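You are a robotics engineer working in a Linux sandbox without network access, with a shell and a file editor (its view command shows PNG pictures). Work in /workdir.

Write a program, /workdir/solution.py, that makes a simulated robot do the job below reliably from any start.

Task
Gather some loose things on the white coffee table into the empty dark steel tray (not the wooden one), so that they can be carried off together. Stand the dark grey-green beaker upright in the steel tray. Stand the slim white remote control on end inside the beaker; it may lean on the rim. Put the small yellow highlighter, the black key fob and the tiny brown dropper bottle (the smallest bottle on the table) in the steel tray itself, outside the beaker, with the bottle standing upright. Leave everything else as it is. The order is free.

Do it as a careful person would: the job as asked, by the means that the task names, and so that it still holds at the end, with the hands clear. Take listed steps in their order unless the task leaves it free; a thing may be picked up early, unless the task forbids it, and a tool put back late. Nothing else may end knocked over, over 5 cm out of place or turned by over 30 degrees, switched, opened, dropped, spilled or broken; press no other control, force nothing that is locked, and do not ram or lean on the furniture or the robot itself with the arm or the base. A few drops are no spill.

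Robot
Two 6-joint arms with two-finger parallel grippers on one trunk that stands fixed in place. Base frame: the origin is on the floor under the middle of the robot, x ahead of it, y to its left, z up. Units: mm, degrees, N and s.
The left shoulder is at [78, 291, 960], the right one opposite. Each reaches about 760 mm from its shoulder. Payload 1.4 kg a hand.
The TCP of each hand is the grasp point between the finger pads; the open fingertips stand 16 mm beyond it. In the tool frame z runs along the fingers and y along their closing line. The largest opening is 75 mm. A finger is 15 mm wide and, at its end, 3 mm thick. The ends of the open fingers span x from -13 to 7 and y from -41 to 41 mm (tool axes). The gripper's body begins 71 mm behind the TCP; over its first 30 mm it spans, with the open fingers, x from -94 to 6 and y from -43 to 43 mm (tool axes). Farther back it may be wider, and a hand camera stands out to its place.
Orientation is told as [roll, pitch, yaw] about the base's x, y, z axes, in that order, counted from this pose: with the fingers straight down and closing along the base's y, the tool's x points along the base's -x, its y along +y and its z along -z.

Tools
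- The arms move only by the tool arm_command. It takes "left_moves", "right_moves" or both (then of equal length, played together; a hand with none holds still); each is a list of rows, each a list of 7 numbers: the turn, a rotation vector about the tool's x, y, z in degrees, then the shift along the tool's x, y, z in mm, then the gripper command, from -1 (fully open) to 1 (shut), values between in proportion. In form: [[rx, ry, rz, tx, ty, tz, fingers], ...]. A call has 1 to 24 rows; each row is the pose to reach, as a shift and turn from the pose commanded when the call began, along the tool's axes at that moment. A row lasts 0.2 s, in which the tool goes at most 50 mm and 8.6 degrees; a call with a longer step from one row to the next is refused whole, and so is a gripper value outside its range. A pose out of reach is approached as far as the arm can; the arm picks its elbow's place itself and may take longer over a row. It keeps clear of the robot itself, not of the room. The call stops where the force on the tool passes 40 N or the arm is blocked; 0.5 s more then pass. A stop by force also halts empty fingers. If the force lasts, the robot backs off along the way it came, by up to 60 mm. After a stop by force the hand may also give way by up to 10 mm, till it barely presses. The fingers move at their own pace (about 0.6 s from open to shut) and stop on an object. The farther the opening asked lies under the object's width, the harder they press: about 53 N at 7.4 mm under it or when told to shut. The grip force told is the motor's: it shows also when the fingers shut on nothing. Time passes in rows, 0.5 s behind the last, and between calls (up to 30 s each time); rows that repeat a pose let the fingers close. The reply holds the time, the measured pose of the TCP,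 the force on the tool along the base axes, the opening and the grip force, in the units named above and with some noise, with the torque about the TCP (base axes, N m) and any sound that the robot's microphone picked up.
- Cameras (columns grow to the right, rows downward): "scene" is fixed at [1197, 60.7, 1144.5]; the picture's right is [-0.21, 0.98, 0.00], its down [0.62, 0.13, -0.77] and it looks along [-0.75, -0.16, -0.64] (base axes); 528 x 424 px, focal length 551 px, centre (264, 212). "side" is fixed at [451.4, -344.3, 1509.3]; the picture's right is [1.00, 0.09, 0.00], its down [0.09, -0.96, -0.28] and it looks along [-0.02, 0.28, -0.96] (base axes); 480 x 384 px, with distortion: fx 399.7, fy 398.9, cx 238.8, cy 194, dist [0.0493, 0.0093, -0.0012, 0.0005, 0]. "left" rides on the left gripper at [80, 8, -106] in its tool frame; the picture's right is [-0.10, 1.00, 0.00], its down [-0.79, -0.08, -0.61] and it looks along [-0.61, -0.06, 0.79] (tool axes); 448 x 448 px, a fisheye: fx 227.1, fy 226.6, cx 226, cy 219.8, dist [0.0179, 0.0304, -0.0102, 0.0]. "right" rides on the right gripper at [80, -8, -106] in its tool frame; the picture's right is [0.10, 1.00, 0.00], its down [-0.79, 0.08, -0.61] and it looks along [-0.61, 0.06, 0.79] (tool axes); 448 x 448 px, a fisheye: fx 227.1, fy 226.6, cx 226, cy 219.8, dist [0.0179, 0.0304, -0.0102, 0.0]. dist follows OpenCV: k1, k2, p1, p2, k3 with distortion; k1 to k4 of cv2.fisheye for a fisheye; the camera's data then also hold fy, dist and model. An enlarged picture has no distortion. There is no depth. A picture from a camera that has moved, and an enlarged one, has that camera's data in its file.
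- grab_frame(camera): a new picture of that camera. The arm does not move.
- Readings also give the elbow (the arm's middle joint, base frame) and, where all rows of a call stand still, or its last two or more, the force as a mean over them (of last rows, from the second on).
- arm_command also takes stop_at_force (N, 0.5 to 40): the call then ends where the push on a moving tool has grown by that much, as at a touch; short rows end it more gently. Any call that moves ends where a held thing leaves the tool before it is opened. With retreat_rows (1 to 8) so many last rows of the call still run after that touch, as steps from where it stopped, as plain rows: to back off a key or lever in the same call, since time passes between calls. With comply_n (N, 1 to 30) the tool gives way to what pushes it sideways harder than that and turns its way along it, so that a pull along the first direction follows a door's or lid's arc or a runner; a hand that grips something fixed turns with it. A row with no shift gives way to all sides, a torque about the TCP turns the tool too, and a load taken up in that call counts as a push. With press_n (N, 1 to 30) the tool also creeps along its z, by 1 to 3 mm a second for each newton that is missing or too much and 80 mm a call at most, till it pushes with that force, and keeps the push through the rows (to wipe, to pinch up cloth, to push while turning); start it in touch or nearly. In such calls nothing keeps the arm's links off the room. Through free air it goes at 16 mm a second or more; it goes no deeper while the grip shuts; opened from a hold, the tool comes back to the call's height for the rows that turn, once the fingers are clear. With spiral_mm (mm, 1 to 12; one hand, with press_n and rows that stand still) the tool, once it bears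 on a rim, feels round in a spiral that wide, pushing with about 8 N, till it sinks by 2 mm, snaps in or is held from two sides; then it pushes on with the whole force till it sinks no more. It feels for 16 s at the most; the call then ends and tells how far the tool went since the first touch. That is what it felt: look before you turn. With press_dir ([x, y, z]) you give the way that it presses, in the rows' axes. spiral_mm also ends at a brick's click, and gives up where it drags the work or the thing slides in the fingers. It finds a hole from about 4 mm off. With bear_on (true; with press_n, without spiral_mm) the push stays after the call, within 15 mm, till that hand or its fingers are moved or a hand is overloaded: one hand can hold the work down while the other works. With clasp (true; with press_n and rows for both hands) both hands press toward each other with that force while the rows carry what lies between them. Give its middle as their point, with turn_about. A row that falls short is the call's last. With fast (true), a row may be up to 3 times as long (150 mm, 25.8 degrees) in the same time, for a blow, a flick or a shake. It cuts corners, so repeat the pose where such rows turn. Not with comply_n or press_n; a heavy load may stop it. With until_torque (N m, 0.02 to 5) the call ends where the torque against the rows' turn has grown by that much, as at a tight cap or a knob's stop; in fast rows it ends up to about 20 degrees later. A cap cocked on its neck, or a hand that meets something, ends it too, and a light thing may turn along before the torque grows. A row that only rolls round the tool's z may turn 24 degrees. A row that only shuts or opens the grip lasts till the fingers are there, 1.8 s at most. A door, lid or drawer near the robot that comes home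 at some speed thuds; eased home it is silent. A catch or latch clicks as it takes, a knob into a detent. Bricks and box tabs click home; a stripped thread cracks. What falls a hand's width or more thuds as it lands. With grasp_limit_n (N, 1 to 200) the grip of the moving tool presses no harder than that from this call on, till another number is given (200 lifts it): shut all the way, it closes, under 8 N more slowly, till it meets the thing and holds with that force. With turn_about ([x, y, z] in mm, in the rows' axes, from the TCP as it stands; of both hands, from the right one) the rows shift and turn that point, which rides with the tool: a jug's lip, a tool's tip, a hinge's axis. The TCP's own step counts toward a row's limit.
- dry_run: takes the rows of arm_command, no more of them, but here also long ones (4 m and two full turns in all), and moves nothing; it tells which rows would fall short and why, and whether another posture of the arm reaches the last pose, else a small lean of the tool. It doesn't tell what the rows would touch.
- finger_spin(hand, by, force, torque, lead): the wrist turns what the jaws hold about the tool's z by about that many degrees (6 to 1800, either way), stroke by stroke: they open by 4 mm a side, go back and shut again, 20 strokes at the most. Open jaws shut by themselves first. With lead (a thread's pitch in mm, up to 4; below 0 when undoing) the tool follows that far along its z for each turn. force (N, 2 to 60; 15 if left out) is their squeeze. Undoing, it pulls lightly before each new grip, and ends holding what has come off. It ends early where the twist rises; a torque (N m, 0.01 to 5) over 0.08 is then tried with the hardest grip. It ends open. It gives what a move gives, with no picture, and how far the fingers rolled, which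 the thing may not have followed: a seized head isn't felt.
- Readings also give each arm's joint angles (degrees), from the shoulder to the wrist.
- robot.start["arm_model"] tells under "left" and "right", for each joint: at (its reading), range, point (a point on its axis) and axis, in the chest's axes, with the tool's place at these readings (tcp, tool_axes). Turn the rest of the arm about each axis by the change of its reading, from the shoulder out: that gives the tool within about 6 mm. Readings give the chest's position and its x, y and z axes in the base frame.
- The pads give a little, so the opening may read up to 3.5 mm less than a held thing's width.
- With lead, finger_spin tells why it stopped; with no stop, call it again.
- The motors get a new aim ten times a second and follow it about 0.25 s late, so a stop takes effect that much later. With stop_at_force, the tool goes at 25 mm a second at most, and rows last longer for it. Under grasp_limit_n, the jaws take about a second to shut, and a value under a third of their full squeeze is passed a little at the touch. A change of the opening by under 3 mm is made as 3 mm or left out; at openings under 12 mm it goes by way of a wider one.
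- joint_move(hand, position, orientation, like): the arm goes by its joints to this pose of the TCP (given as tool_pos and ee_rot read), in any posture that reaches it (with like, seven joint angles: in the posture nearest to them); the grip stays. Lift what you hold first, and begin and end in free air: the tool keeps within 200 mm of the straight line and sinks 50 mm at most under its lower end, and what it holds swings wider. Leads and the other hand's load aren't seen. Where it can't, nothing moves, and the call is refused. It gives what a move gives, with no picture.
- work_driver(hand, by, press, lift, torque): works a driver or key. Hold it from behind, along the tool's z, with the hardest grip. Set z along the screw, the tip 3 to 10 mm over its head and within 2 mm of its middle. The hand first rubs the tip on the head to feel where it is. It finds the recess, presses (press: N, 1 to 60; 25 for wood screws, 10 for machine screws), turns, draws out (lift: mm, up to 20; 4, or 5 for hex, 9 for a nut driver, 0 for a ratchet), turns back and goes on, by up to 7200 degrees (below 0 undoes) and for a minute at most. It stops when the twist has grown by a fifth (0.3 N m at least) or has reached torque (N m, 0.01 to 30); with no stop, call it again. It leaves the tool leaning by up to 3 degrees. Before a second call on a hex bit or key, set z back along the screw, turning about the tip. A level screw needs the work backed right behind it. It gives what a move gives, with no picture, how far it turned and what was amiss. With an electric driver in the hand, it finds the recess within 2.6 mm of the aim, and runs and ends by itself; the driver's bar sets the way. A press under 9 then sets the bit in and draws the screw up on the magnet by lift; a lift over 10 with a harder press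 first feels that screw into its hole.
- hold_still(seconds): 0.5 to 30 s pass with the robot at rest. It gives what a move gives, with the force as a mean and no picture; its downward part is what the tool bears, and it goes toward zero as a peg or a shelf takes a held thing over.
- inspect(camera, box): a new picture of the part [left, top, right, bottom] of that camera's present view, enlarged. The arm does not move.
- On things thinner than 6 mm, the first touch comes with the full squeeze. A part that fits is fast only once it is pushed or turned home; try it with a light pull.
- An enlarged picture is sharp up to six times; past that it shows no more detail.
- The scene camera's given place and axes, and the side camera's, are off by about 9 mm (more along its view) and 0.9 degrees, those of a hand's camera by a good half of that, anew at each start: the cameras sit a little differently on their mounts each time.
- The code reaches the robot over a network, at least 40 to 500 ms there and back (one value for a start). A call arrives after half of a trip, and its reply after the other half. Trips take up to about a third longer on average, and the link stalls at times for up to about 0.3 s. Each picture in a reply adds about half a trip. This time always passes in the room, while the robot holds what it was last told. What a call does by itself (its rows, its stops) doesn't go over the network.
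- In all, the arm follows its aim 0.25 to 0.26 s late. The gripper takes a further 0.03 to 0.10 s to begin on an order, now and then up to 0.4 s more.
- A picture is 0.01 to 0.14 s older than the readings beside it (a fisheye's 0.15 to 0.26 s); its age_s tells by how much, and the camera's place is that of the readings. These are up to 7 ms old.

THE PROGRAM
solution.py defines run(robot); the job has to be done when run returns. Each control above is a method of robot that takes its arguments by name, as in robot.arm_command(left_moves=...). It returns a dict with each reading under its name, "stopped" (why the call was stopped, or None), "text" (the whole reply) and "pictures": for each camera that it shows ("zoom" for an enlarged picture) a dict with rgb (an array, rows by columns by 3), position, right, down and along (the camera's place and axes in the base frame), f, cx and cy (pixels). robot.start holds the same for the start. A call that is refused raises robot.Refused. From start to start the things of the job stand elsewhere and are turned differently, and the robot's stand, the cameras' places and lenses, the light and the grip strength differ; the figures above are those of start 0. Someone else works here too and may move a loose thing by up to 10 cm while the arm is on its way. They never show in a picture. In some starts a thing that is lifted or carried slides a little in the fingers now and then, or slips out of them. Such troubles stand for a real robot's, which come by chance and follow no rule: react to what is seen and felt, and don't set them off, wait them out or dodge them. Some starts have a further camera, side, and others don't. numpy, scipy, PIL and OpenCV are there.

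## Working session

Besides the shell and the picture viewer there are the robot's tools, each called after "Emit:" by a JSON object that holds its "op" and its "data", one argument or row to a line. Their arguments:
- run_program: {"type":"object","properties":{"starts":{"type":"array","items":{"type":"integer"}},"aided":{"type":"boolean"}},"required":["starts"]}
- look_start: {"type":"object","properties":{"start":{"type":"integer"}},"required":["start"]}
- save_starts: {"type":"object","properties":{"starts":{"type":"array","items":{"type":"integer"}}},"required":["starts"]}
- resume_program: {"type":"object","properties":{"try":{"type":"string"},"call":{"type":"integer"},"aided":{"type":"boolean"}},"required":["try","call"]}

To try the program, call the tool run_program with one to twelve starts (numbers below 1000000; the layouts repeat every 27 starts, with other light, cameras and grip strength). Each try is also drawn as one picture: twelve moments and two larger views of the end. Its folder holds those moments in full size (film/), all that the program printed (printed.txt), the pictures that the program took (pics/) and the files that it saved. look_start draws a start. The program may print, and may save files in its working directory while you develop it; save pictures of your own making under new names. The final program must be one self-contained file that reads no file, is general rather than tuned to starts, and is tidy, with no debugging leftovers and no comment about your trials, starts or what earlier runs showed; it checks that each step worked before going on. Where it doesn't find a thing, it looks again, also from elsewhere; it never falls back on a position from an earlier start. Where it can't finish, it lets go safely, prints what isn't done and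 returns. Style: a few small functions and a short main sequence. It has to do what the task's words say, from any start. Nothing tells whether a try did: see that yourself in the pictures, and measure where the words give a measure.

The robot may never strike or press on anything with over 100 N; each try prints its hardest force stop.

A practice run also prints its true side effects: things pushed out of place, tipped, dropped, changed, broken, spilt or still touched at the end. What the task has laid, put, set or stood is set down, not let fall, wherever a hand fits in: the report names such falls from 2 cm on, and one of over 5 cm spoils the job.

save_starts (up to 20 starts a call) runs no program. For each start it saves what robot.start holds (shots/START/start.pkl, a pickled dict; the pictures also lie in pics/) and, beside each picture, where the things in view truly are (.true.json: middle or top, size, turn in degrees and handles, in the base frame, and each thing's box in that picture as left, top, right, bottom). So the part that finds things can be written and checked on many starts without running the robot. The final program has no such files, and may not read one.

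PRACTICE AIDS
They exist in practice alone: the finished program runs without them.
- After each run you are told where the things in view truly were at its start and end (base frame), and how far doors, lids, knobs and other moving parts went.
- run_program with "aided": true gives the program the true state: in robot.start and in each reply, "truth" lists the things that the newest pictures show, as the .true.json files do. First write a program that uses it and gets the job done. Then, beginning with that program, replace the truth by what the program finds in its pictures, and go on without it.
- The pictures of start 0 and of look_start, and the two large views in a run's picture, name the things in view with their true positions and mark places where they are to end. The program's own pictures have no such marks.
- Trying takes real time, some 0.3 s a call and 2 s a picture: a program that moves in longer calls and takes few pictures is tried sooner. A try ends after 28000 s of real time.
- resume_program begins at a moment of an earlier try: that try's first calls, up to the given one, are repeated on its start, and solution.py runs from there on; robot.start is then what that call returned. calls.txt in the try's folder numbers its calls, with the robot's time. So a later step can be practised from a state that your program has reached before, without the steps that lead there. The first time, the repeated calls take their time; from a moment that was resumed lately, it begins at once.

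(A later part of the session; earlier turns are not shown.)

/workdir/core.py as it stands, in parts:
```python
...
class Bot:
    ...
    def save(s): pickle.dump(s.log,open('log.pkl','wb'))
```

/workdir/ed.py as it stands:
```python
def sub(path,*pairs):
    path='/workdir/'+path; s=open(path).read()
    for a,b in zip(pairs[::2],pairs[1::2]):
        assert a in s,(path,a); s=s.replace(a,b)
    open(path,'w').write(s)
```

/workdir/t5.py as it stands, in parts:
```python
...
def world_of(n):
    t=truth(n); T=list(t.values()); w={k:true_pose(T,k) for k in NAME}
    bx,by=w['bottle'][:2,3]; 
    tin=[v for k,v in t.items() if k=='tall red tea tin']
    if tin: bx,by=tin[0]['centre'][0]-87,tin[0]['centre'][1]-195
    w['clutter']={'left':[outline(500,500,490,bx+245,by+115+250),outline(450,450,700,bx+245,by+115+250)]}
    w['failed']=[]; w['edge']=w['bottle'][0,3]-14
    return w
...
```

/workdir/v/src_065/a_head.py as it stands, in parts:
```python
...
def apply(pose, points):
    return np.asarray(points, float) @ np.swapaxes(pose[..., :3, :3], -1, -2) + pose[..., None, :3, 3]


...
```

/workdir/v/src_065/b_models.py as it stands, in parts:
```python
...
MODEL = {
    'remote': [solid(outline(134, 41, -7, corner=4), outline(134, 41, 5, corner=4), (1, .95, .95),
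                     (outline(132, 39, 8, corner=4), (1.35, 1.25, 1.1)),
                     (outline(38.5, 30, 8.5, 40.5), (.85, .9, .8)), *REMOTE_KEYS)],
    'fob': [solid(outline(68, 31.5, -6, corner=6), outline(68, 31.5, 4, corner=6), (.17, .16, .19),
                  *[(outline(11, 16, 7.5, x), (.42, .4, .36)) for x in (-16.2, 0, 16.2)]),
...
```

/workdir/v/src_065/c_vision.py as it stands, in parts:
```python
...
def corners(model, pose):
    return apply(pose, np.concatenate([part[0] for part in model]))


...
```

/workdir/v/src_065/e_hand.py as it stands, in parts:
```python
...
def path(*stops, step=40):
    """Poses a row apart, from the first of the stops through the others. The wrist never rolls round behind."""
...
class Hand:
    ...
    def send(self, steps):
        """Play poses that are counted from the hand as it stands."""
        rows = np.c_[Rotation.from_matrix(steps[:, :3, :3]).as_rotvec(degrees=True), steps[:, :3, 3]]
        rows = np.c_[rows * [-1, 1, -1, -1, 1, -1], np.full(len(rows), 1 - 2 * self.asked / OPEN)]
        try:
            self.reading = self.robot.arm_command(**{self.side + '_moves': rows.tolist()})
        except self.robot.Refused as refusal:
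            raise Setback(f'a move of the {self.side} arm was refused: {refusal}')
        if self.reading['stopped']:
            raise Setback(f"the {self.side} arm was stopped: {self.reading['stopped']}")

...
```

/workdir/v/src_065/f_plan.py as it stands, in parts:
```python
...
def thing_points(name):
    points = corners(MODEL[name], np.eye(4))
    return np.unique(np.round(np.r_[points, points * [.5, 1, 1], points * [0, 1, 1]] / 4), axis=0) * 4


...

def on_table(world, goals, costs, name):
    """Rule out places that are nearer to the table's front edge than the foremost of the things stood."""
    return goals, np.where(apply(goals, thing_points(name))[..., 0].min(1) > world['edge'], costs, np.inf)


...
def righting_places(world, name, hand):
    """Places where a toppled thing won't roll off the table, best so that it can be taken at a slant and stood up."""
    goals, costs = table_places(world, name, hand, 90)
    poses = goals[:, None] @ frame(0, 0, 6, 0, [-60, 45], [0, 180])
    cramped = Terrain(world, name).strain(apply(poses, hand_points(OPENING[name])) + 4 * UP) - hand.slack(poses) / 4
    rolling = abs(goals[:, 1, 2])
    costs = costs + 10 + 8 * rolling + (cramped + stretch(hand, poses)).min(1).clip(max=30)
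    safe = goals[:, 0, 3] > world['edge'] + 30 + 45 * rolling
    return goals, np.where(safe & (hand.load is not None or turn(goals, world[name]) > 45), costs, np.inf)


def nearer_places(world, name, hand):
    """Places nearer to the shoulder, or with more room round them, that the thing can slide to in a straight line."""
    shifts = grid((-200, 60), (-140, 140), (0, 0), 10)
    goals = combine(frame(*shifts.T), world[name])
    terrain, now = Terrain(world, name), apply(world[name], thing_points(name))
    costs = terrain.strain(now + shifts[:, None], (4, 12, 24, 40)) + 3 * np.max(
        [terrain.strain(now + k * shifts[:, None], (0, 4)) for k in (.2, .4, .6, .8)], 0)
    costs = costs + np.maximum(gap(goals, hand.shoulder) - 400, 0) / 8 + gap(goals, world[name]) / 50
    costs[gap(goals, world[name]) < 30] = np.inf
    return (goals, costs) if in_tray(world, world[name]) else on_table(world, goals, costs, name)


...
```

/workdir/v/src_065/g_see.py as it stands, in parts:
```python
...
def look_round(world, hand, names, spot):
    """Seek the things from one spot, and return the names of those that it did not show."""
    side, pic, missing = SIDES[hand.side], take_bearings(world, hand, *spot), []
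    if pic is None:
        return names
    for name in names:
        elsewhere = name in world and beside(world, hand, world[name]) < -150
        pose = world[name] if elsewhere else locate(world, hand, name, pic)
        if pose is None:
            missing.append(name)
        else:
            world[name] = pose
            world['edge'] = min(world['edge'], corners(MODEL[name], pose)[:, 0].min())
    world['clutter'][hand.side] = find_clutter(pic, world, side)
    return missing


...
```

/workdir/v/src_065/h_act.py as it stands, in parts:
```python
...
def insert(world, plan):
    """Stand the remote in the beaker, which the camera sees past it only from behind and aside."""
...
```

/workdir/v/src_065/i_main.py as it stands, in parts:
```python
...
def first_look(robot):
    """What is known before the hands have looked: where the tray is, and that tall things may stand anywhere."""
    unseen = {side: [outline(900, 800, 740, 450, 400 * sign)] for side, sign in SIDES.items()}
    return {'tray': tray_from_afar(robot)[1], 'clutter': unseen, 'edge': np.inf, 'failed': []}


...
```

Emit:
{"op": "run_program", "data": {
  "starts": [600,601,602,603,604,605,606,607,608,609,610,611]
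}}

```text
start 600: the program ran to its end; ended at 599 s after 465 calls; force stops 0; side effects: none; picture: runs/065_start600/film.png
truly, at the start (base frame, mm): dark green beaker middle [616.0, -190.0, 479.0], turned 162.0 degrees; steel tray top [471.0, 73.0, 427.0], turned 94.0 degrees; remote control middle [340.0, -255.0, 433.0], turned -64.0 degrees; tea cup top [616.0, -190.0, 430.0], turned 162.0 degrees; small highlighter middle [492.0, 283.0, 431.0], turned -13.0 degrees; key fob middle [642.0, 326.0, 432.0], turned -2.0 degrees; dropper bottle middle [330.0, 340.0, 459.0], turned -90.0 degrees; lid middle [330.0, 340.0, 488.0], turned -90.0 degrees; tall red tea tin lid middle [417.0, 535.0, 667.0], turned -92.0 degrees; tall red tea tin middle [417.0, 535.0, 569.0], turned -92.0 degrees; steel tray middle [471.0, 73.0, 449.0], turned 94.0 degrees; round red tea caddy lid middle [586.0, 524.0, 634.0], turned -90.0 degrees; orange tea tin lid middle [414.0, 629.0, 630.0], turned -92.0 degrees; round red tea caddy middle [586.0, 524.0, 548.0], turned -90.0 degrees; slim red tea caddy lid middle [539.0, 612.0, 614.0], turned -90.0 degrees; orange tea tin middle [414.0, 629.0, 548.0], turned -92.0 degrees
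truly, at the end (base frame, mm): dark green beaker middle [513.0, 42.0, 483.0], turned 170.0 degrees; steel tray top [471.0, 73.0, 427.0], turned 94.0 degrees; remote control middle [518.0, 45.0, 501.0], turned 27.0 degrees; tea cup top [513.0, 42.0, 434.0], turned 170.0 degrees; small highlighter middle [340.0, 48.0, 435.0], turned -95.0 degrees; key fob middle [426.0, 42.0, 436.0], turned -74.0 degrees; dropper bottle middle [468.0, 139.0, 463.0], turned -21.0 degrees; lid middle [468.0, 139.0, 492.0], turned -21.0 degrees; tall red tea tin lid middle [417.0, 535.0, 667.0], turned -92.0 degrees; steel tray middle [471.0, 73.0, 449.0], turned 94.0 degrees; tall red tea tin middle [417.0, 535.0, 569.0], turned -92.0 degrees; round red tea caddy lid middle [586.0, 524.0, 634.0], turned -90.0 degrees
the remote is not where it was
Everything is in the tray.

start 601: the program ran to its end; ended at 646 s after 462 calls; force stops 0; side effects: none; picture: runs/065_start601/film.png
truly, at the start (base frame, mm): dark green beaker middle [601.0, -285.0, 479.0], turned 26.0 degrees; steel tray top [532.0, -54.0, 427.0], turned -93.0 degrees; remote control middle [451.0, -315.0, 433.0], turned -113.0 degrees; tea cup top [601.0, -285.0, 430.0], turned 26.0 degrees; small highlighter middle [502.0, 166.0, 431.0], turned 64.0 degrees; key fob middle [621.0, 179.0, 432.0], turned -119.0 degrees; dropper bottle middle [380.0, 190.0, 459.0], turned -90.0 degrees; lid middle [380.0, 190.0, 488.0], turned -90.0 degrees; tall red tea tin lid middle [467.0, 385.0, 667.0], turned -92.0 degrees; tall red tea tin middle [467.0, 385.0, 569.0], turned -92.0 degrees; steel tray middle [532.0, -54.0, 449.0], turned -93.0 degrees; round red tea caddy lid middle [636.0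, 374.0, 634.0], turned -90.0 degrees; orange tea tin lid middle [464.0, 479.0, 630.0], turned -92.0 degrees; round red tea caddy middle [636.0, 374.0, 548.0], turned -90.0 degrees; orange tea tin middle [464.0, 479.0, 548.0], turned -92.0 degrees; slim red tea caddy lid middle [589.0, 462.0, 614.0], turned -90.0 degrees
truly, at the end (base frame, mm): dark green beaker middle [571.0, -92.0, 483.0], turned 3.0 degrees; steel tray top [532.0, -54.0, 427.0], turned -93.0 degrees; remote control middle [573.0, -88.0, 501.0], turned -122.0 degrees; tea cup top [571.0, -92.0, 434.0], turned 3.0 degrees; small highlighter middle [406.0, -49.0, 435.0], turned -75.0 degrees; key fob middle [435.0, 6.0, 436.0], turned 139.0 degrees; dropper bottle middle [511.0, 9.0, 463.0], turned -117.0 degrees; tall red tea tin lid middle [467.0, 385.0, 667.0], turned -92.0 degrees; orange tea tin lid middle [464.0, 479.0, 630.0], turned -92.0 degrees; tall red tea tin middle [467.0, 385.0, 569.0], turned -92.0 degrees; round red tea caddy lid middle [636.0, 374.0, 634.0], turned -90.0 degrees; lid middle [511.0, 9.0, 492.0], turned -117.0 degrees; slim red tea caddy lid middle [589.0, 462.0, 614.0], turned -90.0 degrees; orange tea tin middle [464.0, 479.0, 548.0], turned -92.0 degrees; steel tray middle [532.0, -54.0, 449.0], turned -93.0 degrees; round red tea caddy middle [636.0, 374.0, 548.0], turned -90.0 degrees
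the beaker is not where it was
Everything is in the tray.

start 602: the program ran to its end; ended at 535 s after 499 calls; force stops 0; side effects: none; picture: runs/065_start602/film.png
truly, at the start (base frame, mm): dark green beaker middle [531.0, -340.0, 479.0], turned -107.0 degrees; steel tray top [596.0, -60.0, 427.0], turned -89.0 degrees; remote control middle [394.0, -374.0, 433.0], turned 23.0 degrees; tea cup top [531.0, -340.0, 430.0], turned -107.0 degrees; small highlighter middle [541.0, 236.0, 431.0], turned 41.0 degrees; key fob middle [456.0, 135.0, 432.0], turned 180.0 degrees; dropper bottle middle [380.0, 190.0, 459.0], turned -90.0 degrees; lid middle [380.0, 190.0, 488.0], turned -90.0 degrees; tall red tea tin lid middle [467.0, 385.0, 667.0], turned -92.0 degrees; steel tray middle [596.0, -60.0, 449.0], turned -89.0 degrees; tall red tea tin middle [467.0, 385.0, 569.0], turned -92.0 degrees; round red tea caddy lid middle [636.0, 374.0, 634.0], turned -90.0 degrees; round red tea caddy middle [636.0, 374.0, 548.0], turned -90.0 degrees; orange tea tin lid middle [464.0, 479.0, 630.0], turned -92.0 degrees; slim red tea caddy lid middle [589.0, 461.0, 614.0], turned -90.0 degrees; orange tea tin middle [464.0, 479.0, 548.0], turned -92.0 degrees
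truly, at the end (base frame, mm): dark green beaker middle [587.0, -102.0, 483.0], turned -132.0 degrees; steel tray top [596.0, -60.0, 427.0], turned -89.0 degrees; remote control middle [591.0, -106.0, 501.0], turned -59.0 degrees; tea cup top [587.0, -102.0, 434.0], turned -132.0 degrees; small highlighter middle [474.0, -64.0, 435.0], turned -18.0 degrees; key fob middle [492.0, -17.0, 436.0], turned 141.0 degrees; dropper bottle middle [497.0, -127.0, 463.0], turned -67.0 degrees; tall red tea tin lid middle [467.0, 385.0, 667.0], turned -92.0 degrees; lid middle [497.0, -127.0, 492.0], turned -67.0 degrees; orange tea tin lid middle [464.0, 479.0, 630.0], turned -92.0 degrees; tall red tea tin middle [467.0, 385.0, 569.0], turned -92.0 degrees; round red tea caddy lid middle [636.0, 374.0, 634.0], turned -90.0 degrees; slim red tea caddy lid middle [589.0, 461.0, 614.0], turned -90.0 degrees; orange tea tin middle [464.0, 479.0, 548.0], turned -92.0 degrees; steel tray middle [596.0, -60.0, 449.0], turned -89.0 degrees; round red tea caddy middle [636.0, 374.0, 548.0], turned -90.0 degrees
the beaker is not where it was
Everything is in the tray.

start 603: the program ran to its end; ended at 566 s after 441 calls; force stops 0; side effects: none; picture: runs/065_start603/film.png
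truly, at the start (base frame, mm): dark green beaker middle [507.0, -287.0, 479.0], turned 89.0 degrees; steel tray top [490.0, -90.0, 427.0], turned -90.0 degrees; remote control middle [378.0, -354.0, 433.0], turned 65.0 degrees; tea cup top [507.0, -287.0, 430.0], turned 89.0 degrees; small highlighter middle [445.0, 104.0, 431.0], turned 33.0 degrees; key fob middle [648.0, 141.0, 432.0], turned 11.0 degrees; dropper bottle middle [330.0, 140.0, 459.0], turned -90.0 degrees; lid middle [330.0, 140.0, 488.0], turned -90.0 degrees; tall red tea tin lid middle [417.0, 335.0, 667.0], turned -92.0 degrees; steel tray middle [490.0, -90.0, 449.0], turned -90.0 degrees; tall red tea tin middle [417.0, 335.0, 569.0], turned -92.0 degrees; round red tea caddy lid middle [586.0, 324.0, 634.0], turned -90.0 degrees; orange tea tin lid middle [414.0, 429.0, 630.0], turned -92.0 degrees; round red tea caddy middle [586.0, 324.0, 548.0], turned -90.0 degrees; orange tea tin middle [414.0, 429.0, 548.0], turned -92.0 degrees; slim red tea caddy lid middle [539.0, 412.0, 614.0], turned -90.0 degrees
truly, at the end (base frame, mm): dark green beaker middle [565.0, -115.0, 483.0], turned 49.0 degrees; steel tray top [490.0, -90.0, 427.0], turned -90.0 degrees; remote control middle [570.0, -117.0, 501.0], turned -19.0 degrees; tea cup top [565.0, -115.0, 434.0], turned 49.0 degrees; small highlighter middle [366.0, -72.0, 435.0], turned -80.0 degrees; key fob middle [464.0, -110.0, 436.0], turned -20.0 degrees; dropper bottle middle [466.0, -25.0, 463.0], turned -111.0 degrees; lid middle [466.0, -25.0, 492.0], turned -111.0 degrees; tall red tea tin lid middle [417.0, 335.0, 667.0], turned -92.0 degrees; tall red tea tin middle [417.0, 335.0, 569.0], turned -92.0 degrees; round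 red tea caddy lid middle [586.0, 324.0, 634.0], turned -90.0 degrees; steel tray middle [490.0, -90.0, 449.0], turned -90.0 degrees; orange tea tin lid middle [414.0, 429.0, 630.0], turned -92.0 degrees; round red tea caddy middle [586.0, 324.0, 548.0], turned -90.0 degrees; slim red tea caddy lid middle [539.0, 412.0, 614.0], turned -90.0 degrees
the remote is not where it was
Everything is in the tray.

start 604: the program ran to its end; ended at 627 s after 567 calls; force stops 0; side effects: none; picture: runs/065_start604/film.png
truly, at the start (base frame, mm): dark green beaker middle [543.0, -451.0, 479.0], turned 116.0 degrees; steel tray top [608.0, -119.0, 427.0], turned 92.0 degrees; remote control middle [429.0, -389.0, 433.0], turned 100.0 degrees; tea cup top [543.0, -451.0, 430.0], turned 116.0 degrees; small highlighter middle [463.0, 97.0, 431.0], turned -62.0 degrees; key fob middle [618.0, 161.0, 432.0], turned 169.0 degrees; dropper bottle middle [380.0, 140.0, 459.0], turned -90.0 degrees; lid middle [380.0, 140.0, 488.0], turned -90.0 degrees; tall red tea tin lid middle [467.0, 335.0, 667.0], turned -92.0 degrees; tall red tea tin middle [467.0, 335.0, 569.0], turned -92.0 degrees; round red tea caddy lid middle [636.0, 324.0, 634.0], turned -90.0 degrees; orange tea tin lid middle [464.0, 429.0, 630.0], turned -92.0 degrees; round red tea caddy middle [636.0, 324.0, 548.0], turned -90.0 degrees; steel tray middle [608.0, -119.0, 449.0], turned 92.0 degrees; orange tea tin middle [464.0, 429.0, 548.0], turned -92.0 degrees; slim red tea caddy lid middle [589.0, 412.0, 614.0], turned -90.0 degrees
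truly, at the end (base frame, mm): dark green beaker middle [613.0, -94.0, 483.0], turned 160.0 degrees; steel tray top [608.0, -119.0, 427.0], turned 92.0 degrees; remote control middle [612.0, -93.0, 501.0], turned 134.0 degrees; tea cup top [613.0, -94.0, 434.0], turned 160.0 degrees; small highlighter middle [590.0, -163.0, 435.0], turned 3.0 degrees; key fob middle [503.0, -67.0, 436.0], turned 139.0 degrees; dropper bottle middle [503.0, -181.0, 463.0], turned -99.0 degrees; tall red tea tin lid middle [467.0, 335.0, 667.0], turned -92.0 degrees; orange tea tin lid middle [464.0, 429.0, 630.0], turned -92.0 degrees; tall red tea tin middle [467.0, 335.0, 569.0], turned -92.0 degrees; lid middle [503.0, -181.0, 492.0], turned -99.0 degrees; round red tea caddy lid middle [636.0, 324.0, 634.0], turned -90.0 degrees; slim red tea caddy lid middle [589.0, 412.0, 614.0], turned -90.0 degrees; orange tea tin middle [464.0, 429.0, 548.0], turned -92.0 degrees; round red tea caddy middle [636.0, 324.0, 548.0], turned -90.0 degrees; steel tray middle [608.0, -119.0, 449.0], turned 92.0 degrees
the highlighter is not where it was
Everything is in the tray.

start 605: the program ran to its end; ended at 550 s after 471 calls; force stops 0; side effects: none; picture: runs/065_start605/film.png
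truly, at the start (base frame, mm): dark green beaker middle [667.0, -262.0, 479.0], turned -143.0 degrees; steel tray top [540.0, 10.0, 427.0], turned -90.0 degrees; remote control middle [422.0, -292.0, 433.0], turned -172.0 degrees; tea cup top [667.0, -262.0, 430.0], turned -143.0 degrees; small highlighter middle [439.0, 172.0, 431.0], turned 8.0 degrees; key fob middle [592.0, 233.0, 432.0], turned -149.0 degrees; dropper bottle middle [380.0, 240.0, 459.0], turned -90.0 degrees; lid middle [380.0, 240.0, 488.0], turned -90.0 degrees; tall red tea tin lid middle [467.0, 435.0, 667.0], turned -92.0 degrees; tall red tea tin middle [467.0, 435.0, 569.0], turned -92.0 degrees; round red tea caddy lid middle [636.0, 424.0, 634.0], turned -90.0 degrees; steel tray middle [540.0, 10.0, 449.0], turned -90.0 degrees; round red tea caddy middle [636.0, 424.0, 548.0], turned -90.0 degrees; orange tea tin lid middle [464.0, 529.0, 630.0], turned -92.0 degrees; slim red tea caddy lid middle [589.0, 511.0, 614.0], turned -90.0 degrees; orange tea tin middle [464.0, 529.0, 548.0], turned -92.0 degrees
truly, at the end (base frame, mm): dark green beaker middle [626.0, -39.0, 483.0], turned -107.0 degrees; steel tray top [539.0, 10.0, 427.0], turned -90.0 degrees; remote control middle [631.0, -35.0, 501.0], turned 30.0 degrees; tea cup top [626.0, -39.0, 434.0], turned -107.0 degrees; small highlighter middle [415.0, 21.0, 435.0], turned -80.0 degrees; key fob middle [508.0, 6.0, 436.0], turned 178.0 degrees; dropper bottle middle [547.0, 74.0, 463.0], turned -113.0 degrees; tall red tea tin lid middle [467.0, 435.0, 667.0], turned -92.0 degrees; orange tea tin lid middle [464.0, 529.0, 630.0], turned -92.0 degrees; tall red tea tin middle [467.0, 435.0, 569.0], turned -92.0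 degrees; round red tea caddy lid middle [636.0, 424.0, 634.0], turned -90.0 degrees; orange tea tin middle [464.0, 529.0, 548.0], turned -92.0 degrees; slim red tea caddy lid middle [589.0, 511.0, 614.0], turned -90.0 degrees; lid middle [547.0, 74.0, 492.0], turned -113.0 degrees; steel tray middle [539.0, 10.0, 449.0], turned -90.0 degrees; round red tea caddy middle [636.0, 424.0, 548.0], turned -90.0 degrees
Everything is in the tray.

start 606: the program ran to its end; ended at 1537 s after 1025 calls; force stops 0; side effects: key fob tipped; picture: runs/065_start606/film.png
truly, at the start (base frame, mm): dark green beaker middle [552.0, -378.0, 479.0], turned -114.0 degrees; steel tray top [589.0, -57.0, 427.0], turned 85.0 degrees; remote control middle [476.0, -260.0, 433.0], turned -10.0 degrees; tea cup top [552.0, -378.0, 430.0], turned -114.0 degrees; small highlighter middle [519.0, 212.0, 431.0], turned -70.0 degrees; key fob middle [609.0, 154.0, 432.0], turned 170.0 degrees; dropper bottle middle [430.0, 190.0, 459.0], turned -90.0 degrees; lid middle [430.0, 190.0, 488.0], turned -90.0 degrees; tall red tea tin lid middle [517.0, 385.0, 667.0], turned -92.0 degrees; tall red tea tin middle [517.0, 385.0, 569.0], turned -92.0 degrees; orange tea tin lid middle [514.0, 479.0, 630.0], turned -92.0 degrees; round red tea caddy lid middle [686.0, 374.0, 634.0], turned -90.0 degrees; steel tray middle [589.0, -57.0, 449.0], turned 85.0 degrees; orange tea tin middle [514.0, 479.0, 548.0], turned -92.0 degrees; round red tea caddy middle [686.0, 374.0, 548.0], turned -90.0 degrees; slim red tea caddy lid middle [639.0, 462.0, 614.0], turned -90.0 degrees
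truly, at the end (base frame, mm): dark green beaker middle [654.0, -113.0, 483.0], turned -141.0 degrees; steel tray top [589.0, -57.0, 427.0], turned 85.0 degrees; remote control middle [658.0, -109.0, 501.0], turned -154.0 degrees; tea cup top [654.0, -113.0, 434.0], turned -141.0 degrees; small highlighter middle [475.0, -69.0, 435.0], turned -27.0 degrees; key fob middle [493.0, 3.0, 436.0], turned 134.0 degrees; dropper bottle middle [557.0, -108.0, 463.0], turned -113.0 degrees; tall red tea tin lid middle [517.0, 385.0, 667.0], turned -92.0 degrees; round red tea caddy lid middle [686.0, 374.0, 634.0], turned -90.0 degrees; tall red tea tin middle [517.0, 385.0, 569.0], turned -92.0 degrees; lid middle [557.0, -108.0, 492.0], turned -113.0 degrees; steel tray middle [589.0, -57.0, 449.0], turned 85.0 degrees; round red tea caddy middle [686.0, 374.0, 548.0], turned -90.0 degrees; orange tea tin lid middle [514.0, 479.0, 630.0], turned -92.0 degrees; slim red tea caddy lid middle [639.0, 462.0, 614.0], turned -90.0 degrees; orange tea tin middle [514.0, 479.0, 548.0], turned -92.0 degrees
truly, parts that move: coffee table drawer slides from 0 (shut) to 320 (open) mm: 0 at the start, 0 to 0 on the way, 0 at the end
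the left arm was stopped: stopped in row 2 (left hand): the held thing left the tool; the commanded pose is now the measured one
the fob did not come to rest as it should
the right arm was stopped: stopped in row 4 (right hand): the held thing left the tool; the commanded pose is now the measured one
Not in place: fob

start 607: the program ran to its end; ended at 732 s after 490 calls; force stops 0; side effects: highlighter tipped; picture: runs/065_start607/film.png
truly, at the start (base frame, mm): dark green beaker middle [660.0, -266.0, 479.0], turned -57.0 degrees; steel tray top [540.0, -40.0, 427.0], turned -90.0 degrees; remote control middle [421.0, -314.0, 433.0], turned 56.0 degrees; tea cup top [660.0, -266.0, 430.0], turned -57.0 degrees; small highlighter middle [623.0, 184.0, 431.0], turned -64.0 degrees; key fob middle [475.0, 242.0, 432.0], turned 14.0 degrees; dropper bottle middle [380.0, 190.0, 459.0], turned -90.0 degrees; lid middle [380.0, 190.0, 488.0], turned -90.0 degrees; tall red tea tin lid middle [467.0, 385.0, 667.0], turned -92.0 degrees; tall red tea tin middle [467.0, 385.0, 569.0], turned -92.0 degrees; orange tea tin lid middle [464.0, 479.0, 630.0], turned -92.0 degrees; round red tea caddy lid middle [636.0, 374.0, 634.0], turned -90.0 degrees; steel tray middle [540.0, -40.0, 449.0], turned -90.0 degrees; orange tea tin middle [464.0, 479.0, 548.0], turned -92.0 degrees; round red tea caddy middle [636.0, 374.0, 548.0], turned -90.0 degrees; slim red tea caddy lid middle [589.0, 461.0, 614.0], turned -90.0 degrees
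truly, at the end (base frame, mm): dark green beaker middle [605.0, -65.0, 483.0], turned -33.0 degrees; steel tray top [540.0, -40.0, 427.0], turned -90.0 degrees; remote control middle [610.0, -64.0, 501.0], turned -166.0 degrees; tea cup top [605.0, -65.0, 434.0], turned -33.0 degrees; small highlighter middle [437.0, -74.0, 435.0], turned -20.0 degrees; key fob middle [445.0, -3.0, 436.0], turned -42.0 degrees; dropper bottle middle [517.0, 25.0, 463.0], turned -111.0 degrees; lid middle [517.0, 25.0, 492.0], turned -111.0 degrees; tall red tea tin lid middle [467.0, 385.0, 667.0], turned -92.0 degrees; tall red tea tin middle [467.0, 385.0, 569.0], turned -92.0 degrees; round red tea caddy lid middle [636.0, 374.0, 634.0], turned -90.0 degrees; steel tray middle [540.0, -40.0, 449.0], turned -90.0 degrees; orange tea tin lid middle [464.0, 479.0, 630.0], turned -92.0 degrees; round red tea caddy middle [636.0, 374.0, 548.0], turned -90.0 degrees; slim red tea caddy lid middle [589.0, 461.0, 614.0], turned -90.0 degrees
the left arm was stopped: stopped in row 1 (left hand): the held thing left the tool; the commanded pose is now the measured one
the left arm was stopped: stopped in row 2 (left hand): the held thing left the tool; the commanded pose is now the measured one
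Everything is in the tray.

start 608: the program ran to its end; ended at 646 s after 465 calls; force stops 0; side effects: none; picture: runs/065_start608/film.png
truly, at the start (base frame, mm): dark green beaker middle [651.0, -245.0, 479.0], turned 156.0 degrees; steel tray top [490.0, -40.0, 427.0], turned -90.0 degrees; remote control middle [504.0, -289.0, 433.0], turned 136.0 degrees; tea cup top [651.0, -245.0, 430.0], turned 156.0 degrees; small highlighter middle [454.0, 222.0, 431.0], turned 126.0 degrees; key fob middle [588.0, 161.0, 432.0], turned 118.0 degrees; dropper bottle middle [330.0, 190.0, 459.0], turned -90.0 degrees; lid middle [330.0, 190.0, 488.0], turned -90.0 degrees; tall red tea tin lid middle [417.0, 385.0, 667.0], turned -92.0 degrees; tall red tea tin middle [417.0, 385.0, 569.0], turned -92.0 degrees; round red tea caddy lid middle [586.0, 374.0, 634.0], turned -90.0 degrees; steel tray middle [490.0, -40.0, 449.0], turned -90.0 degrees; orange tea tin lid middle [414.0, 479.0, 630.0], turned -92.0 degrees; round red tea caddy middle [586.0, 374.0, 548.0], turned -90.0 degrees; slim red tea caddy lid middle [539.0, 461.0, 614.0], turned -90.0 degrees; orange tea tin middle [414.0, 479.0, 548.0], turned -92.0 degrees
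truly, at the end (base frame, mm): dark green beaker middle [570.0, -59.0, 483.0], turned -168.0 degrees; steel tray top [490.0, -39.0, 427.0], turned -90.0 degrees; remote control middle [572.0, -56.0, 501.0], turned -142.0 degrees; tea cup top [570.0, -59.0, 434.0], turned -168.0 degrees; small highlighter middle [380.0, -20.0, 435.0], turned 18.0 degrees; key fob middle [373.0, 33.0, 436.0], turned -164.0 degrees; dropper bottle middle [482.0, 24.0, 463.0], turned -93.0 degrees; tall red tea tin lid middle [417.0, 385.0, 667.0], turned -92.0 degrees; orange tea tin lid middle [414.0, 479.0, 630.0], turned -92.0 degrees; tall red tea tin middle [417.0, 385.0, 569.0], turned -92.0 degrees; round red tea caddy lid middle [586.0, 374.0, 634.0], turned -90.0 degrees; slim red tea caddy lid middle [539.0, 461.0, 614.0], turned -90.0 degrees; orange tea tin middle [414.0, 479.0, 548.0], turned -92.0 degrees; round red tea caddy middle [586.0, 374.0, 548.0], turned -90.0 degrees; lid middle [482.0, 24.0, 492.0], turned -93.0 degrees; slim red tea caddy middle [539.0, 461.0, 537.0], turned -90.0 degrees
Everything is in the tray.

start 609: the program ran to its end; ended at 510 s after 453 calls; force stops 0; side effects: none; picture: runs/065_start609/film.png
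truly, at the start (base frame, mm): dark green beaker middle [577.0, -373.0, 479.0], turned -163.0 degrees; steel tray top [496.0, -54.0, 427.0], turned -92.0 degrees; remote control middle [402.0, -272.0, 433.0], turned 41.0 degrees; tea cup top [577.0, -373.0, 430.0], turned -163.0 degrees; small highlighter middle [427.0, 211.0, 431.0], turned 120.0 degrees; key fob middle [636.0, 159.0, 432.0], turned -86.0 degrees; dropper bottle middle [330.0, 190.0, 459.0], turned -90.0 degrees; lid middle [330.0, 190.0, 488.0], turned -90.0 degrees; tall red tea tin lid middle [417.0, 385.0, 667.0], turned -92.0 degrees; tall red tea tin middle [417.0, 385.0, 569.0], turned -92.0 degrees; steel tray middle [496.0, -54.0, 449.0], turned -92.0 degrees; round red tea caddy lid middle [586.0, 374.0, 634.0], turned -90.0 degrees; round red tea caddy middle [586.0, 374.0, 548.0], turned -90.0 degrees; orange tea tin lid middle [414.0, 479.0, 630.0], turned -92.0 degrees; slim red tea caddy lid middle [539.0, 462.0, 614.0], turned -90.0 degrees; orange tea tin middle [414.0, 479.0, 548.0], turned -92.0 degrees
truly, at the end (base frame, mm): dark green beaker middle [537.0, -98.0, 483.0], turned -111.0 degrees; steel tray top [496.0, -53.0, 427.0], turned -92.0 degrees; remote control middle [538.0, -94.0, 501.0], turned 62.0 degrees; tea cup top [537.0, -98.0, 434.0], turned -111.0 degrees; small highlighter middle [387.0, -36.0, 435.0], turned 18.0 degrees; key fob middle [388.0, 19.0, 436.0], turned -165.0 degrees; dropper bottle middle [484.0, 9.0, 463.0], turned -95.0 degrees; tall red tea tin lid middle [417.0, 385.0, 667.0], turned -92.0 degrees; orange tea tin lid middle [414.0, 479.0, 630.0], turned -92.0 degrees; tall red tea tin middle [417.0, 385.0, 569.0], turned -92.0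 degrees; round red tea caddy lid middle [586.0, 374.0, 634.0], turned -90.0 degrees; slim red tea caddy lid middle [539.0, 462.0, 614.0], turned -90.0 degrees; orange tea tin middle [414.0, 479.0, 548.0], turned -92.0 degrees; lid middle [484.0, 9.0, 492.0], turned -95.0 degrees; round red tea caddy middle [586.0, 374.0, 548.0], turned -90.0 degrees; slim red tea caddy middle [539.0, 462.0, 537.0], turned -90.0 degrees
Everything is in the tray.

start 610: the program ran to its end; ended at 713 s after 542 calls; force stops 0; side effects: none; picture: runs/065_start610/film.png
truly, at the start (base frame, mm): dark green beaker middle [616.0, -445.0, 479.0], turned 47.0 degrees; steel tray top [583.0, -44.0, 427.0], turned 90.0 degrees; remote control middle [464.0, -394.0, 433.0], turned 18.0 degrees; tea cup top [616.0, -445.0, 430.0], turned 47.0 degrees; small highlighter middle [475.0, 164.0, 431.0], turned -65.0 degrees; key fob middle [590.0, 204.0, 432.0], turned 162.0 degrees; dropper bottle middle [380.0, 140.0, 459.0], turned -90.0 degrees; lid middle [380.0, 140.0, 488.0], turned -90.0 degrees; tall red tea tin lid middle [467.0, 335.0, 667.0], turned -92.0 degrees; tall red tea tin middle [467.0, 335.0, 569.0], turned -92.0 degrees; round red tea caddy lid middle [636.0, 324.0, 634.0], turned -90.0 degrees; orange tea tin lid middle [464.0, 429.0, 630.0], turned -92.0 degrees; steel tray middle [583.0, -44.0, 449.0], turned 90.0 degrees; round red tea caddy middle [636.0, 324.0, 548.0], turned -90.0 degrees; orange tea tin middle [464.0, 429.0, 548.0], turned -92.0 degrees; slim red tea caddy lid middle [589.0, 411.0, 614.0], turned -90.0 degrees
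truly, at the end (base frame, mm): dark green beaker middle [625.0, -67.0, 483.0], turned 107.0 degrees; steel tray top [582.0, -47.0, 427.0], turned 91.0 degrees; remote control middle [627.0, -66.0, 501.0], turned 20.0 degrees; tea cup top [625.0, -67.0, 434.0], turned 107.0 degrees; small highlighter middle [460.0, 0.0, 435.0], turned -80.0 degrees; key fob middle [522.0, 2.0, 436.0], turned 119.0 degrees; dropper bottle middle [476.0, -99.0, 463.0], turned -90.0 degrees; tall red tea tin lid middle [467.0, 335.0, 667.0], turned -92.0 degrees; round red tea caddy lid middle [636.0, 324.0, 634.0], turned -90.0 degrees; lid middle [476.0, -99.0, 492.0], turned -90.0 degrees; tall red tea tin middle [467.0, 335.0, 569.0], turned -92.0 degrees; orange tea tin lid middle [464.0, 429.0, 630.0], turned -92.0 degrees; round red tea caddy middle [636.0, 324.0, 548.0], turned -90.0 degrees; steel tray middle [582.0, -47.0, 449.0], turned 91.0 degrees; slim red tea caddy lid middle [589.0, 411.0, 614.0], turned -90.0 degrees; orange tea tin middle [464.0, 429.0, 548.0], turned -92.0 degrees
Everything is in the tray.

start 611: the program ran to its end; ended at 793 s after 554 calls; force stops 0; side effects: none; picture: runs/065_start611/film.png
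truly, at the start (base frame, mm): dark green beaker middle [658.0, -367.0, 479.0], turned 168.0 degrees; steel tray top [590.0, -90.0, 427.0], turned -90.0 degrees; remote control middle [499.0, -353.0, 433.0], turned -87.0 degrees; tea cup top [658.0, -367.0, 430.0], turned 168.0 degrees; small highlighter middle [473.0, 206.0, 431.0], turned 52.0 degrees; key fob middle [617.0, 119.0, 432.0], turned 157.0 degrees; dropper bottle middle [430.0, 140.0, 459.0], turned -90.0 degrees; tall red tea tin lid middle [517.0, 335.0, 667.0], turned -92.0 degrees; lid middle [430.0, 140.0, 488.0], turned -90.0 degrees; tall red tea tin middle [517.0, 335.0, 569.0], turned -92.0 degrees; orange tea tin lid middle [514.0, 429.0, 630.0], turned -92.0 degrees; round red tea caddy lid middle [686.0, 324.0, 634.0], turned -90.0 degrees; slim red tea caddy lid middle [639.0, 412.0, 614.0], turned -90.0 degrees; orange tea tin middle [514.0, 429.0, 548.0], turned -92.0 degrees; round red tea caddy middle [686.0, 324.0, 548.0], turned -90.0 degrees; slim red tea caddy middle [639.0, 412.0, 537.0], turned -90.0 degrees
truly, at the end (base frame, mm): dark green beaker middle [647.0, -124.0, 483.0], turned -156.0 degrees; steel tray top [588.0, -90.0, 427.0], turned -90.0 degrees; remote control middle [651.0, -124.0, 501.0], turned -17.0 degrees; tea cup top [647.0, -124.0, 434.0], turned -156.0 degrees; small highlighter middle [460.0, -41.0, 435.0], turned -61.0 degrees; key fob middle [452.0, -85.0, 436.0], turned 119.0 degrees; dropper bottle middle [476.0, -153.0, 463.0], turned 164.0 degrees; tall red tea tin lid middle [517.0, 335.0, 667.0], turned -92.0 degrees; orange tea tin lid middle [514.0, 429.0, 630.0], turned -92.0 degrees; lid middle [476.0, -153.0, 492.0], turned 164.0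 degrees; tall red tea tin middle [517.0, 335.0, 569.0], turned -92.0 degrees; round red tea caddy lid middle [686.0, 324.0, 634.0], turned -90.0 degrees; orange tea tin middle [514.0, 429.0, 548.0], turned -92.0 degrees; slim red tea caddy lid middle [639.0, 412.0, 614.0], turned -90.0 degrees; steel tray middle [588.0, -90.0, 449.0], turned -90.0 degrees; round red tea caddy middle [686.0, 324.0, 548.0], turned -90.0 degrees
the right arm was stopped: stopped in row 4 (right hand): the held thing left the tool; the commanded pose is now the measured one
Everything is in the tray.
```

```bash
cd /workdir; for n in 606 607; do ls runs/065_start$n/pics | grep png | head -62 | tail -42 | sed 's/.png//' | tr '\n' ' '; echo; done
```

```text
060_zoom 062_zoom 071_zoom 088_zoom 097_scene 099_zoom 1000_zoom 1002_zoom 1017_right 1018_scene 1020_zoom 1022_zoom 1024_zoom 1026_zoom 1028_zoom 1030_zoom 1041_left 1042_scene 1044_zoom 1046_zoom 1055_right 1056_scene 1058_zoom 1068_left 1069_scene 1071_zoom 1073_zoom 127_zoom 136_zoom 165_zoom 172_zoom 196_zoom 205_zoom 226_scene 250_zoom 259_zoom 283_zoom 296_zoom 310_zoom 317_scene 319_zoom 344_zoom 
083_zoom 090_scene 092_zoom 114_zoom 124_zoom 158_left 159_scene 161_zoom 163_zoom 165_zoom 174_zoom 199_scene 219_zoom 228_zoom 256_zoom 264_zoom 280_zoom 290_left 291_scene 293_zoom 295_zoom 297_zoom 304_zoom 329_scene 346_zoom 362_zoom 368_zoom 384_zoom 392_scene 394_zoom 424_zoom 433_zoom 448_zoom 455_zoom 457_zoom 469_zoom 471_zoom 513_right 514_scene 516_zoom 518_zoom 520_zoom 
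```

```bash
cd /workdir && ls runs/065_start606/pics | grep png | sort -n | sed 's/.png//' | sed -n 36,62p | tr '\n' ' '; cat > mk.py <<'E'
# mk.py RUN:id ... -> v/a.jpg (raw pictures, 320 px, 4 a row)
from PIL import Image, ImageDraw
import numpy as np, glob, sys
W=320; A=sys.argv[1:]; m=Image.new('RGB',(4*W,(len(A)+3)//4*W))
for k,a in enumerate(A):
    r,i=a.split(':'); f=glob.glob(f'/workdir/runs/{r}/pics/{i}_*.png')[0]
    x=np.array(Image.open(f).convert('RGB')).astype(float); x=(255*(x/max(np.percentile(x,99),1)).clip(0,1)**.7).astype(np.uint8)
    im=Image.fromarray(x if 'scene' in f else x[::-1,::-1]).resize((W,W),Image.LANCZOS)
    ImageDraw.Draw(im).text((4,4),r[-3:]+' '+f.split('/')[-1],fill=(255,255,0)); m.paste(im,(k%4*W,k//4*W))
m.save('/workdir/v/a.jpg',quality=88)
E
R=065_start607; python3 mk.py $R:124 $R:158 $R:174 $R:219 $R:264 $R:280 $R:290 $R:304
```

```text
283_zoom 296_zoom 310_zoom 317_scene 319_zoom 344_zoom 360_zoom 383_left 384_scene 386_zoom 388_zoom 390_zoom 396_zoom 422_scene 446_zoom 457_left 458_scene 460_zoom 462_zoom 464_zoom 466_zoom 468_zoom 477_right 478_scene 480_zoom 490_left 491_scene 
```

View /workdir/v/a.jpg

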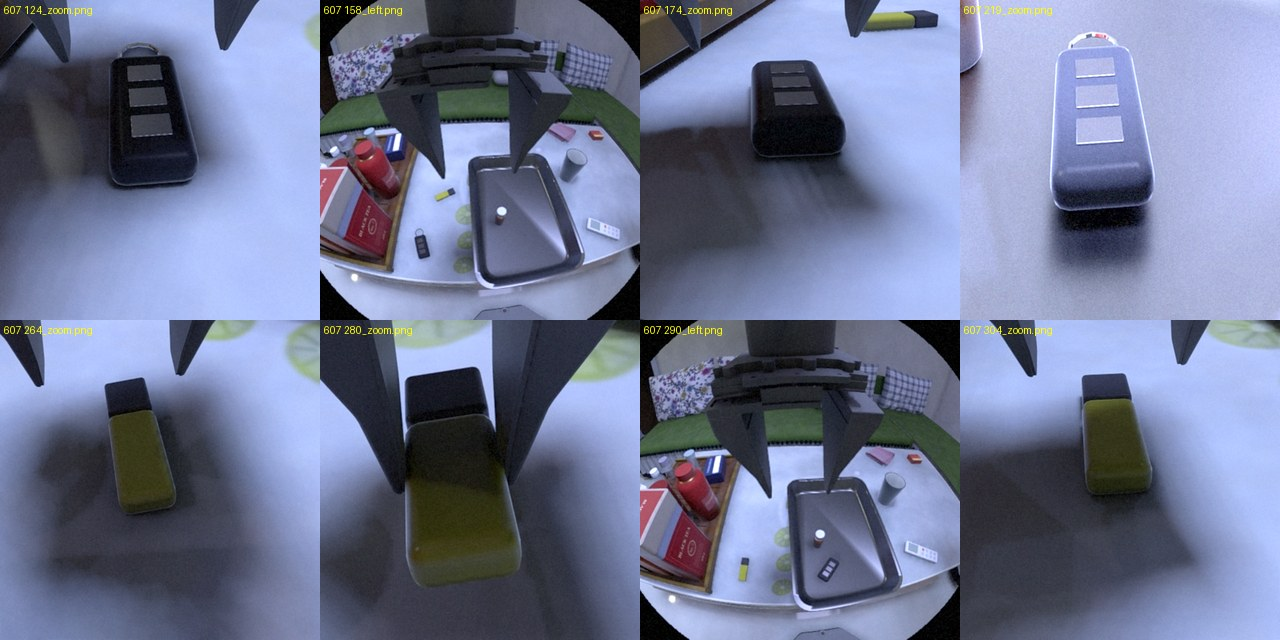

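```bash
cd /workdir && R=065_start606; python3 mk.py $R:360 $R:383 $R:396 $R:446 $R:457 $R:464 $R:466 $R:468; sed -n 305,332p runs/$R/calls.txt | tr '\n' ';' | sed 's/arm_command/a/g'
```

```text
305 419.0 s hold_still;306 419.3 s inspect;307 422.1 s a;308 425.2 s a;309 426.3 s a;310 427.3 s a;311 428.4 s a;312 429.5 s a;313 430.8 s a;314 432.0 s a;315 433.1 s a;316 435.8 s a;317 436.9 s a;318 438.2 s a;319 439.2 s a;320 440.6 s hold_still;321 441.0 s inspect;322 443.7 s a;323 444.8 s a;324 446.1 s a;325 447.4 s a;326 448.6 s a;327 449.7 s a;328 450.8 s a;329 451.8 s a;330 452.9 s a;331 454.0 s a;332 455.1 s a;
```

View /workdir/v/a.jpg

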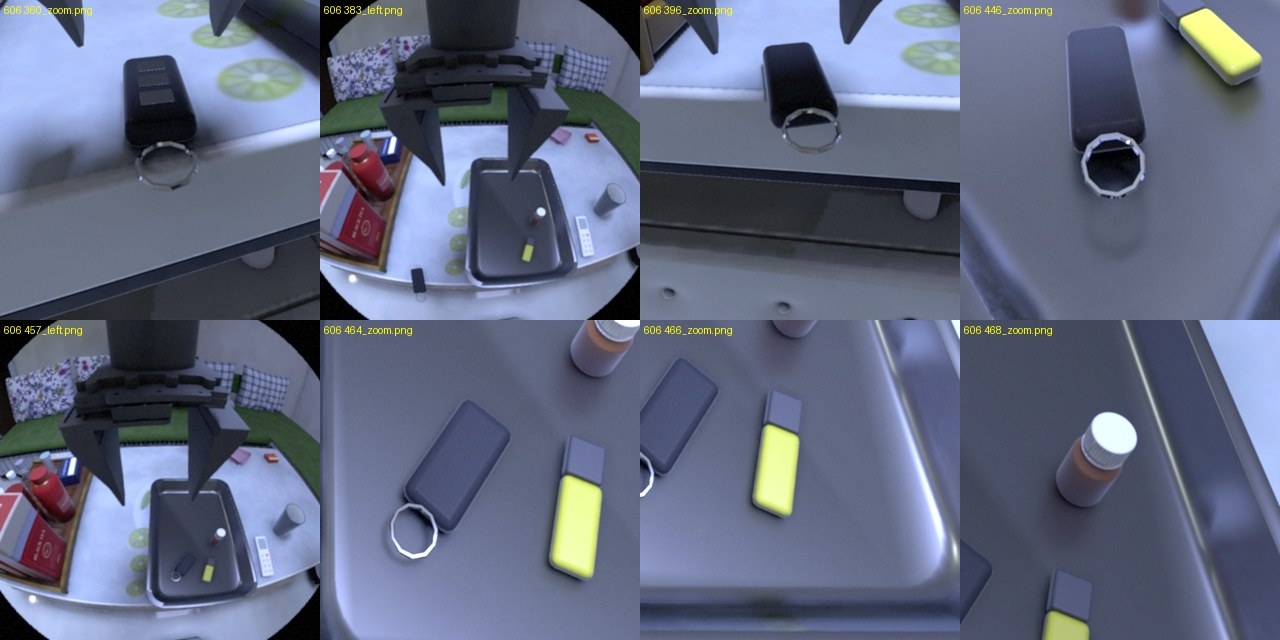

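```bash
cd /workdir && grep -n "'edge'" src/*.py | cut -c1-150 && python3 - <<'E'
import sys; sys.path.insert(0,'/workdir')
from ed import sub
sub('src/f_plan.py','''def on_table(world, goals, costs, name):
    """Rule out places that are nearer to the table's front edge than the foremost of the things stood."""
    return goals, np.where(apply(goals, thing_points(name))[..., 0].min(1) > world['edge'], costs, np.inf)
''','''def front_edge(world):
    """The table is taken to end at the foremost point of the things as each was first seen."""
    return min(world['fronts'].values())


def on_table(world, goals, costs, name, berth=0):
    """Rule out places beyond the table's front edge, and add a cost to those within `berth` of it."""
    room = apply(goals, thing_points(name))[..., 0].min(1) - front_edge(world)
    return goals, np.where(room > 0, costs + (berth - room).clip(0) / 4, np.inf)
''',"world['edge'] + 30 + 45 * rolling","front_edge(world) + 30 + 45 * rolling",
"else on_table(world, goals, costs, name)\n","else on_table(world, goals, costs, name, berth=30)\n")
sub('src/g_see.py',"world['edge'] = min(world['edge'], corners(MODEL[name], pose)[:, 0].min())","world['fronts'].setdefault(name, corners(MODEL[name], pose)[:, 0].min())")
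sub('src/i_main.py',"'edge': np.inf","'fronts': {}")
sub('t5.py',"w['edge']=w['bottle'][0,3]-14","w['edge']=w['bottle'][0,3]-14; w['fronts']={'bottle':w['edge']}")
E
grep -n "'edge'" src/*.py dev.py; cp v/o1.txt v/p1.txt; cp v/o2.txt v/p2.txt; export OMP_NUM_THREADS=1 OPENBLAS_NUM_THREADS=1; (timeout 560 python3 t5.py $(seq 0 40) > v/o1.txt & timeout 560 python3 t5.py $(seq 41 80) > v/o2.txt; wait); cat v/o1.txt v/o2.txt | grep -c OK; grep FAIL v/o1.txt v/o2.txt; python3 - <<'E'
import re
def load(*fs): return {l.split(':')[0]:re.findall(r'(\w+):(\w+)\((\d+)\)',l.split(': ',1)[1]) for f in fs for l in open(f)}
a=load('/workdir/v/p1.txt','/workdir/v/p2.txt'); b=load('/workdir/v/o1.txt','/workdir/v/o2.txt')
for n,d in (('old',a),('new',b)):
    st=[s for v in d.values() for s in v]; tr=[int(s[2]) for s in st if s[1]=='tray']
    print(n,'steps',len(st),'slides',sum(s[1]=='near' for s in st),'tray cost mean',round(sum(tr)/len(tr),2),'>20:',sum(c>20 for c in tr))
for k in a:
    if len(a[k])!=len(b[k]): print(k,' '.join(f'{x}:{y}{z}' for x,y,z in a[k] if x[1:] in('hig','fob')),'->',' '.join(f'{x}:{y}{z}' for x,y,z in b[k] if x[1:] in('hig','fob')))
E
```

```text
src/f_plan.py:192:    return goals, np.where(apply(goals, thing_points(name))[..., 0].min(1) > world['edge'], costs, np.inf)
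src/f_plan.py:217:    safe = goals[:, 0, 3] > world['edge'] + 30 + 45 * rolling
src/g_see.py:176:            world['edge'] = min(world['edge'], corners(MODEL[name], pose)[:, 0].min())
src/i_main.py:22:    return {'tray': tray_from_afar(robot)[1], 'clutter': unseen, 'edge': np.inf, 'failed': []}
81
old steps 533 slides 77 tray cost mean 9.93 >20: 19
new steps 529 slides 67 tray cost mean 10.11 >20: 24
0 Lhig:near21 Lhig:tray10 Lfob:near45 Lfob:tray25 -> Lhig:tray22 Lfob:near44 Lfob:tray20
16 Lhig:tray31 Lfob:near48 Lfob:near29 Lfob:tray18 -> Lhig:tray31 Lfob:near49 Lfob:tray33
27 Lhig:near30 Lhig:tray24 Lfob:near16 Lfob:tray10 -> Lhig:tray22 Lfob:near46 Lfob:tray21
37 Lhig:tray29 Lfob:near55 Rhig:near16 Lfob:tray44 -> Lhig:tray29 Lfob:near58 Rhig:near16 Lfob:hand57 Lfob:tray45
43 Lhig:tray31 Lfob:near49 Lfob:near31 Lfob:tray20 -> Lhig:tray31 Lfob:near50 Lfob:tray32
54 Lhig:near29 Lhig:tray19 Lfob:near58 Lfob:tray8 -> Lhig:tray21 Lfob:near39 Lfob:tray17
70 Lhig:tray30 Lfob:near48 Lfob:near28 Lfob:tray19 -> Lhig:tray30 Lfob:near49 Lfob:tray29
71 Lhig:tray10 Lfob:near53 Lfob:tray27 -> Lhig:tray10 Lfob:near57 Lfob:hand41 Lfob:tray24
```

```bash
cd /workdir && sed -i 's/berth=30)/berth=20)/' src/f_plan.py && export OMP_NUM_THREADS=1 OPENBLAS_NUM_THREADS=1; (timeout 560 python3 t5.py $(seq 0 40) > v/o1.txt & timeout 560 python3 t5.py $(seq 41 80) > v/o2.txt; wait); cat v/o1.txt v/o2.txt | grep -c OK; grep FAIL v/o1.txt v/o2.txt; python3 - <<'E'
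import re
def load(*fs): return {l.split(':')[0]:re.findall(r'(\w+):(\w+)\((\d+)\)',l.split(': ',1)[1]) for f in fs for l in open(f)}
a=load('/workdir/v/p1.txt','/workdir/v/p2.txt'); b=load('/workdir/v/o1.txt','/workdir/v/o2.txt')
for n,d in (('old',a),('new',b)):
    st=[s for v in d.values() for s in v]; tr=[int(s[2]) for s in st if s[1]=='tray']
    print(n,'steps',len(st),'slides',sum(s[1]=='near' for s in st),'tray cost mean',round(sum(tr)/len(tr),2),'>20:',sum(c>20 for c in tr))
for k in a:
    if len(a[k])!=len(b[k]): print(k,' '.join(f'{x}:{y}{z}' for x,y,z in a[k] if x[1:] in('hig','fob')),'->',' '.join(f'{x}:{y}{z}' for x,y,z in b[k] if x[1:] in('hig','fob')))
E
```

```text
81
old steps 533 slides 77 tray cost mean 9.93 >20: 19
new steps 529 slides 72 tray cost mean 10.15 >20: 24
0 Lhig:near21 Lhig:tray10 Lfob:near45 Lfob:tray25 -> Lhig:tray22 Lfob:near43 Lfob:tray20
27 Lhig:near30 Lhig:tray24 Lfob:near16 Lfob:tray10 -> Lhig:tray22 Lfob:near45 Lfob:tray21
37 Lhig:tray29 Lfob:near55 Rhig:near16 Lfob:tray44 -> Lhig:tray29 Lfob:near57 Rhig:near16 Lfob:hand57 Lfob:tray45
43 Lhig:tray31 Lfob:near49 Lfob:near31 Lfob:tray20 -> Lhig:tray31 Lfob:near49 Lfob:tray32
54 Lhig:near29 Lhig:tray19 Lfob:near58 Lfob:tray8 -> Lhig:tray21 Lfob:near38 Lfob:tray17
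70 Lhig:tray30 Lfob:near48 Lfob:near28 Lfob:tray19 -> Lhig:tray30 Lfob:near48 Lfob:tray29
```

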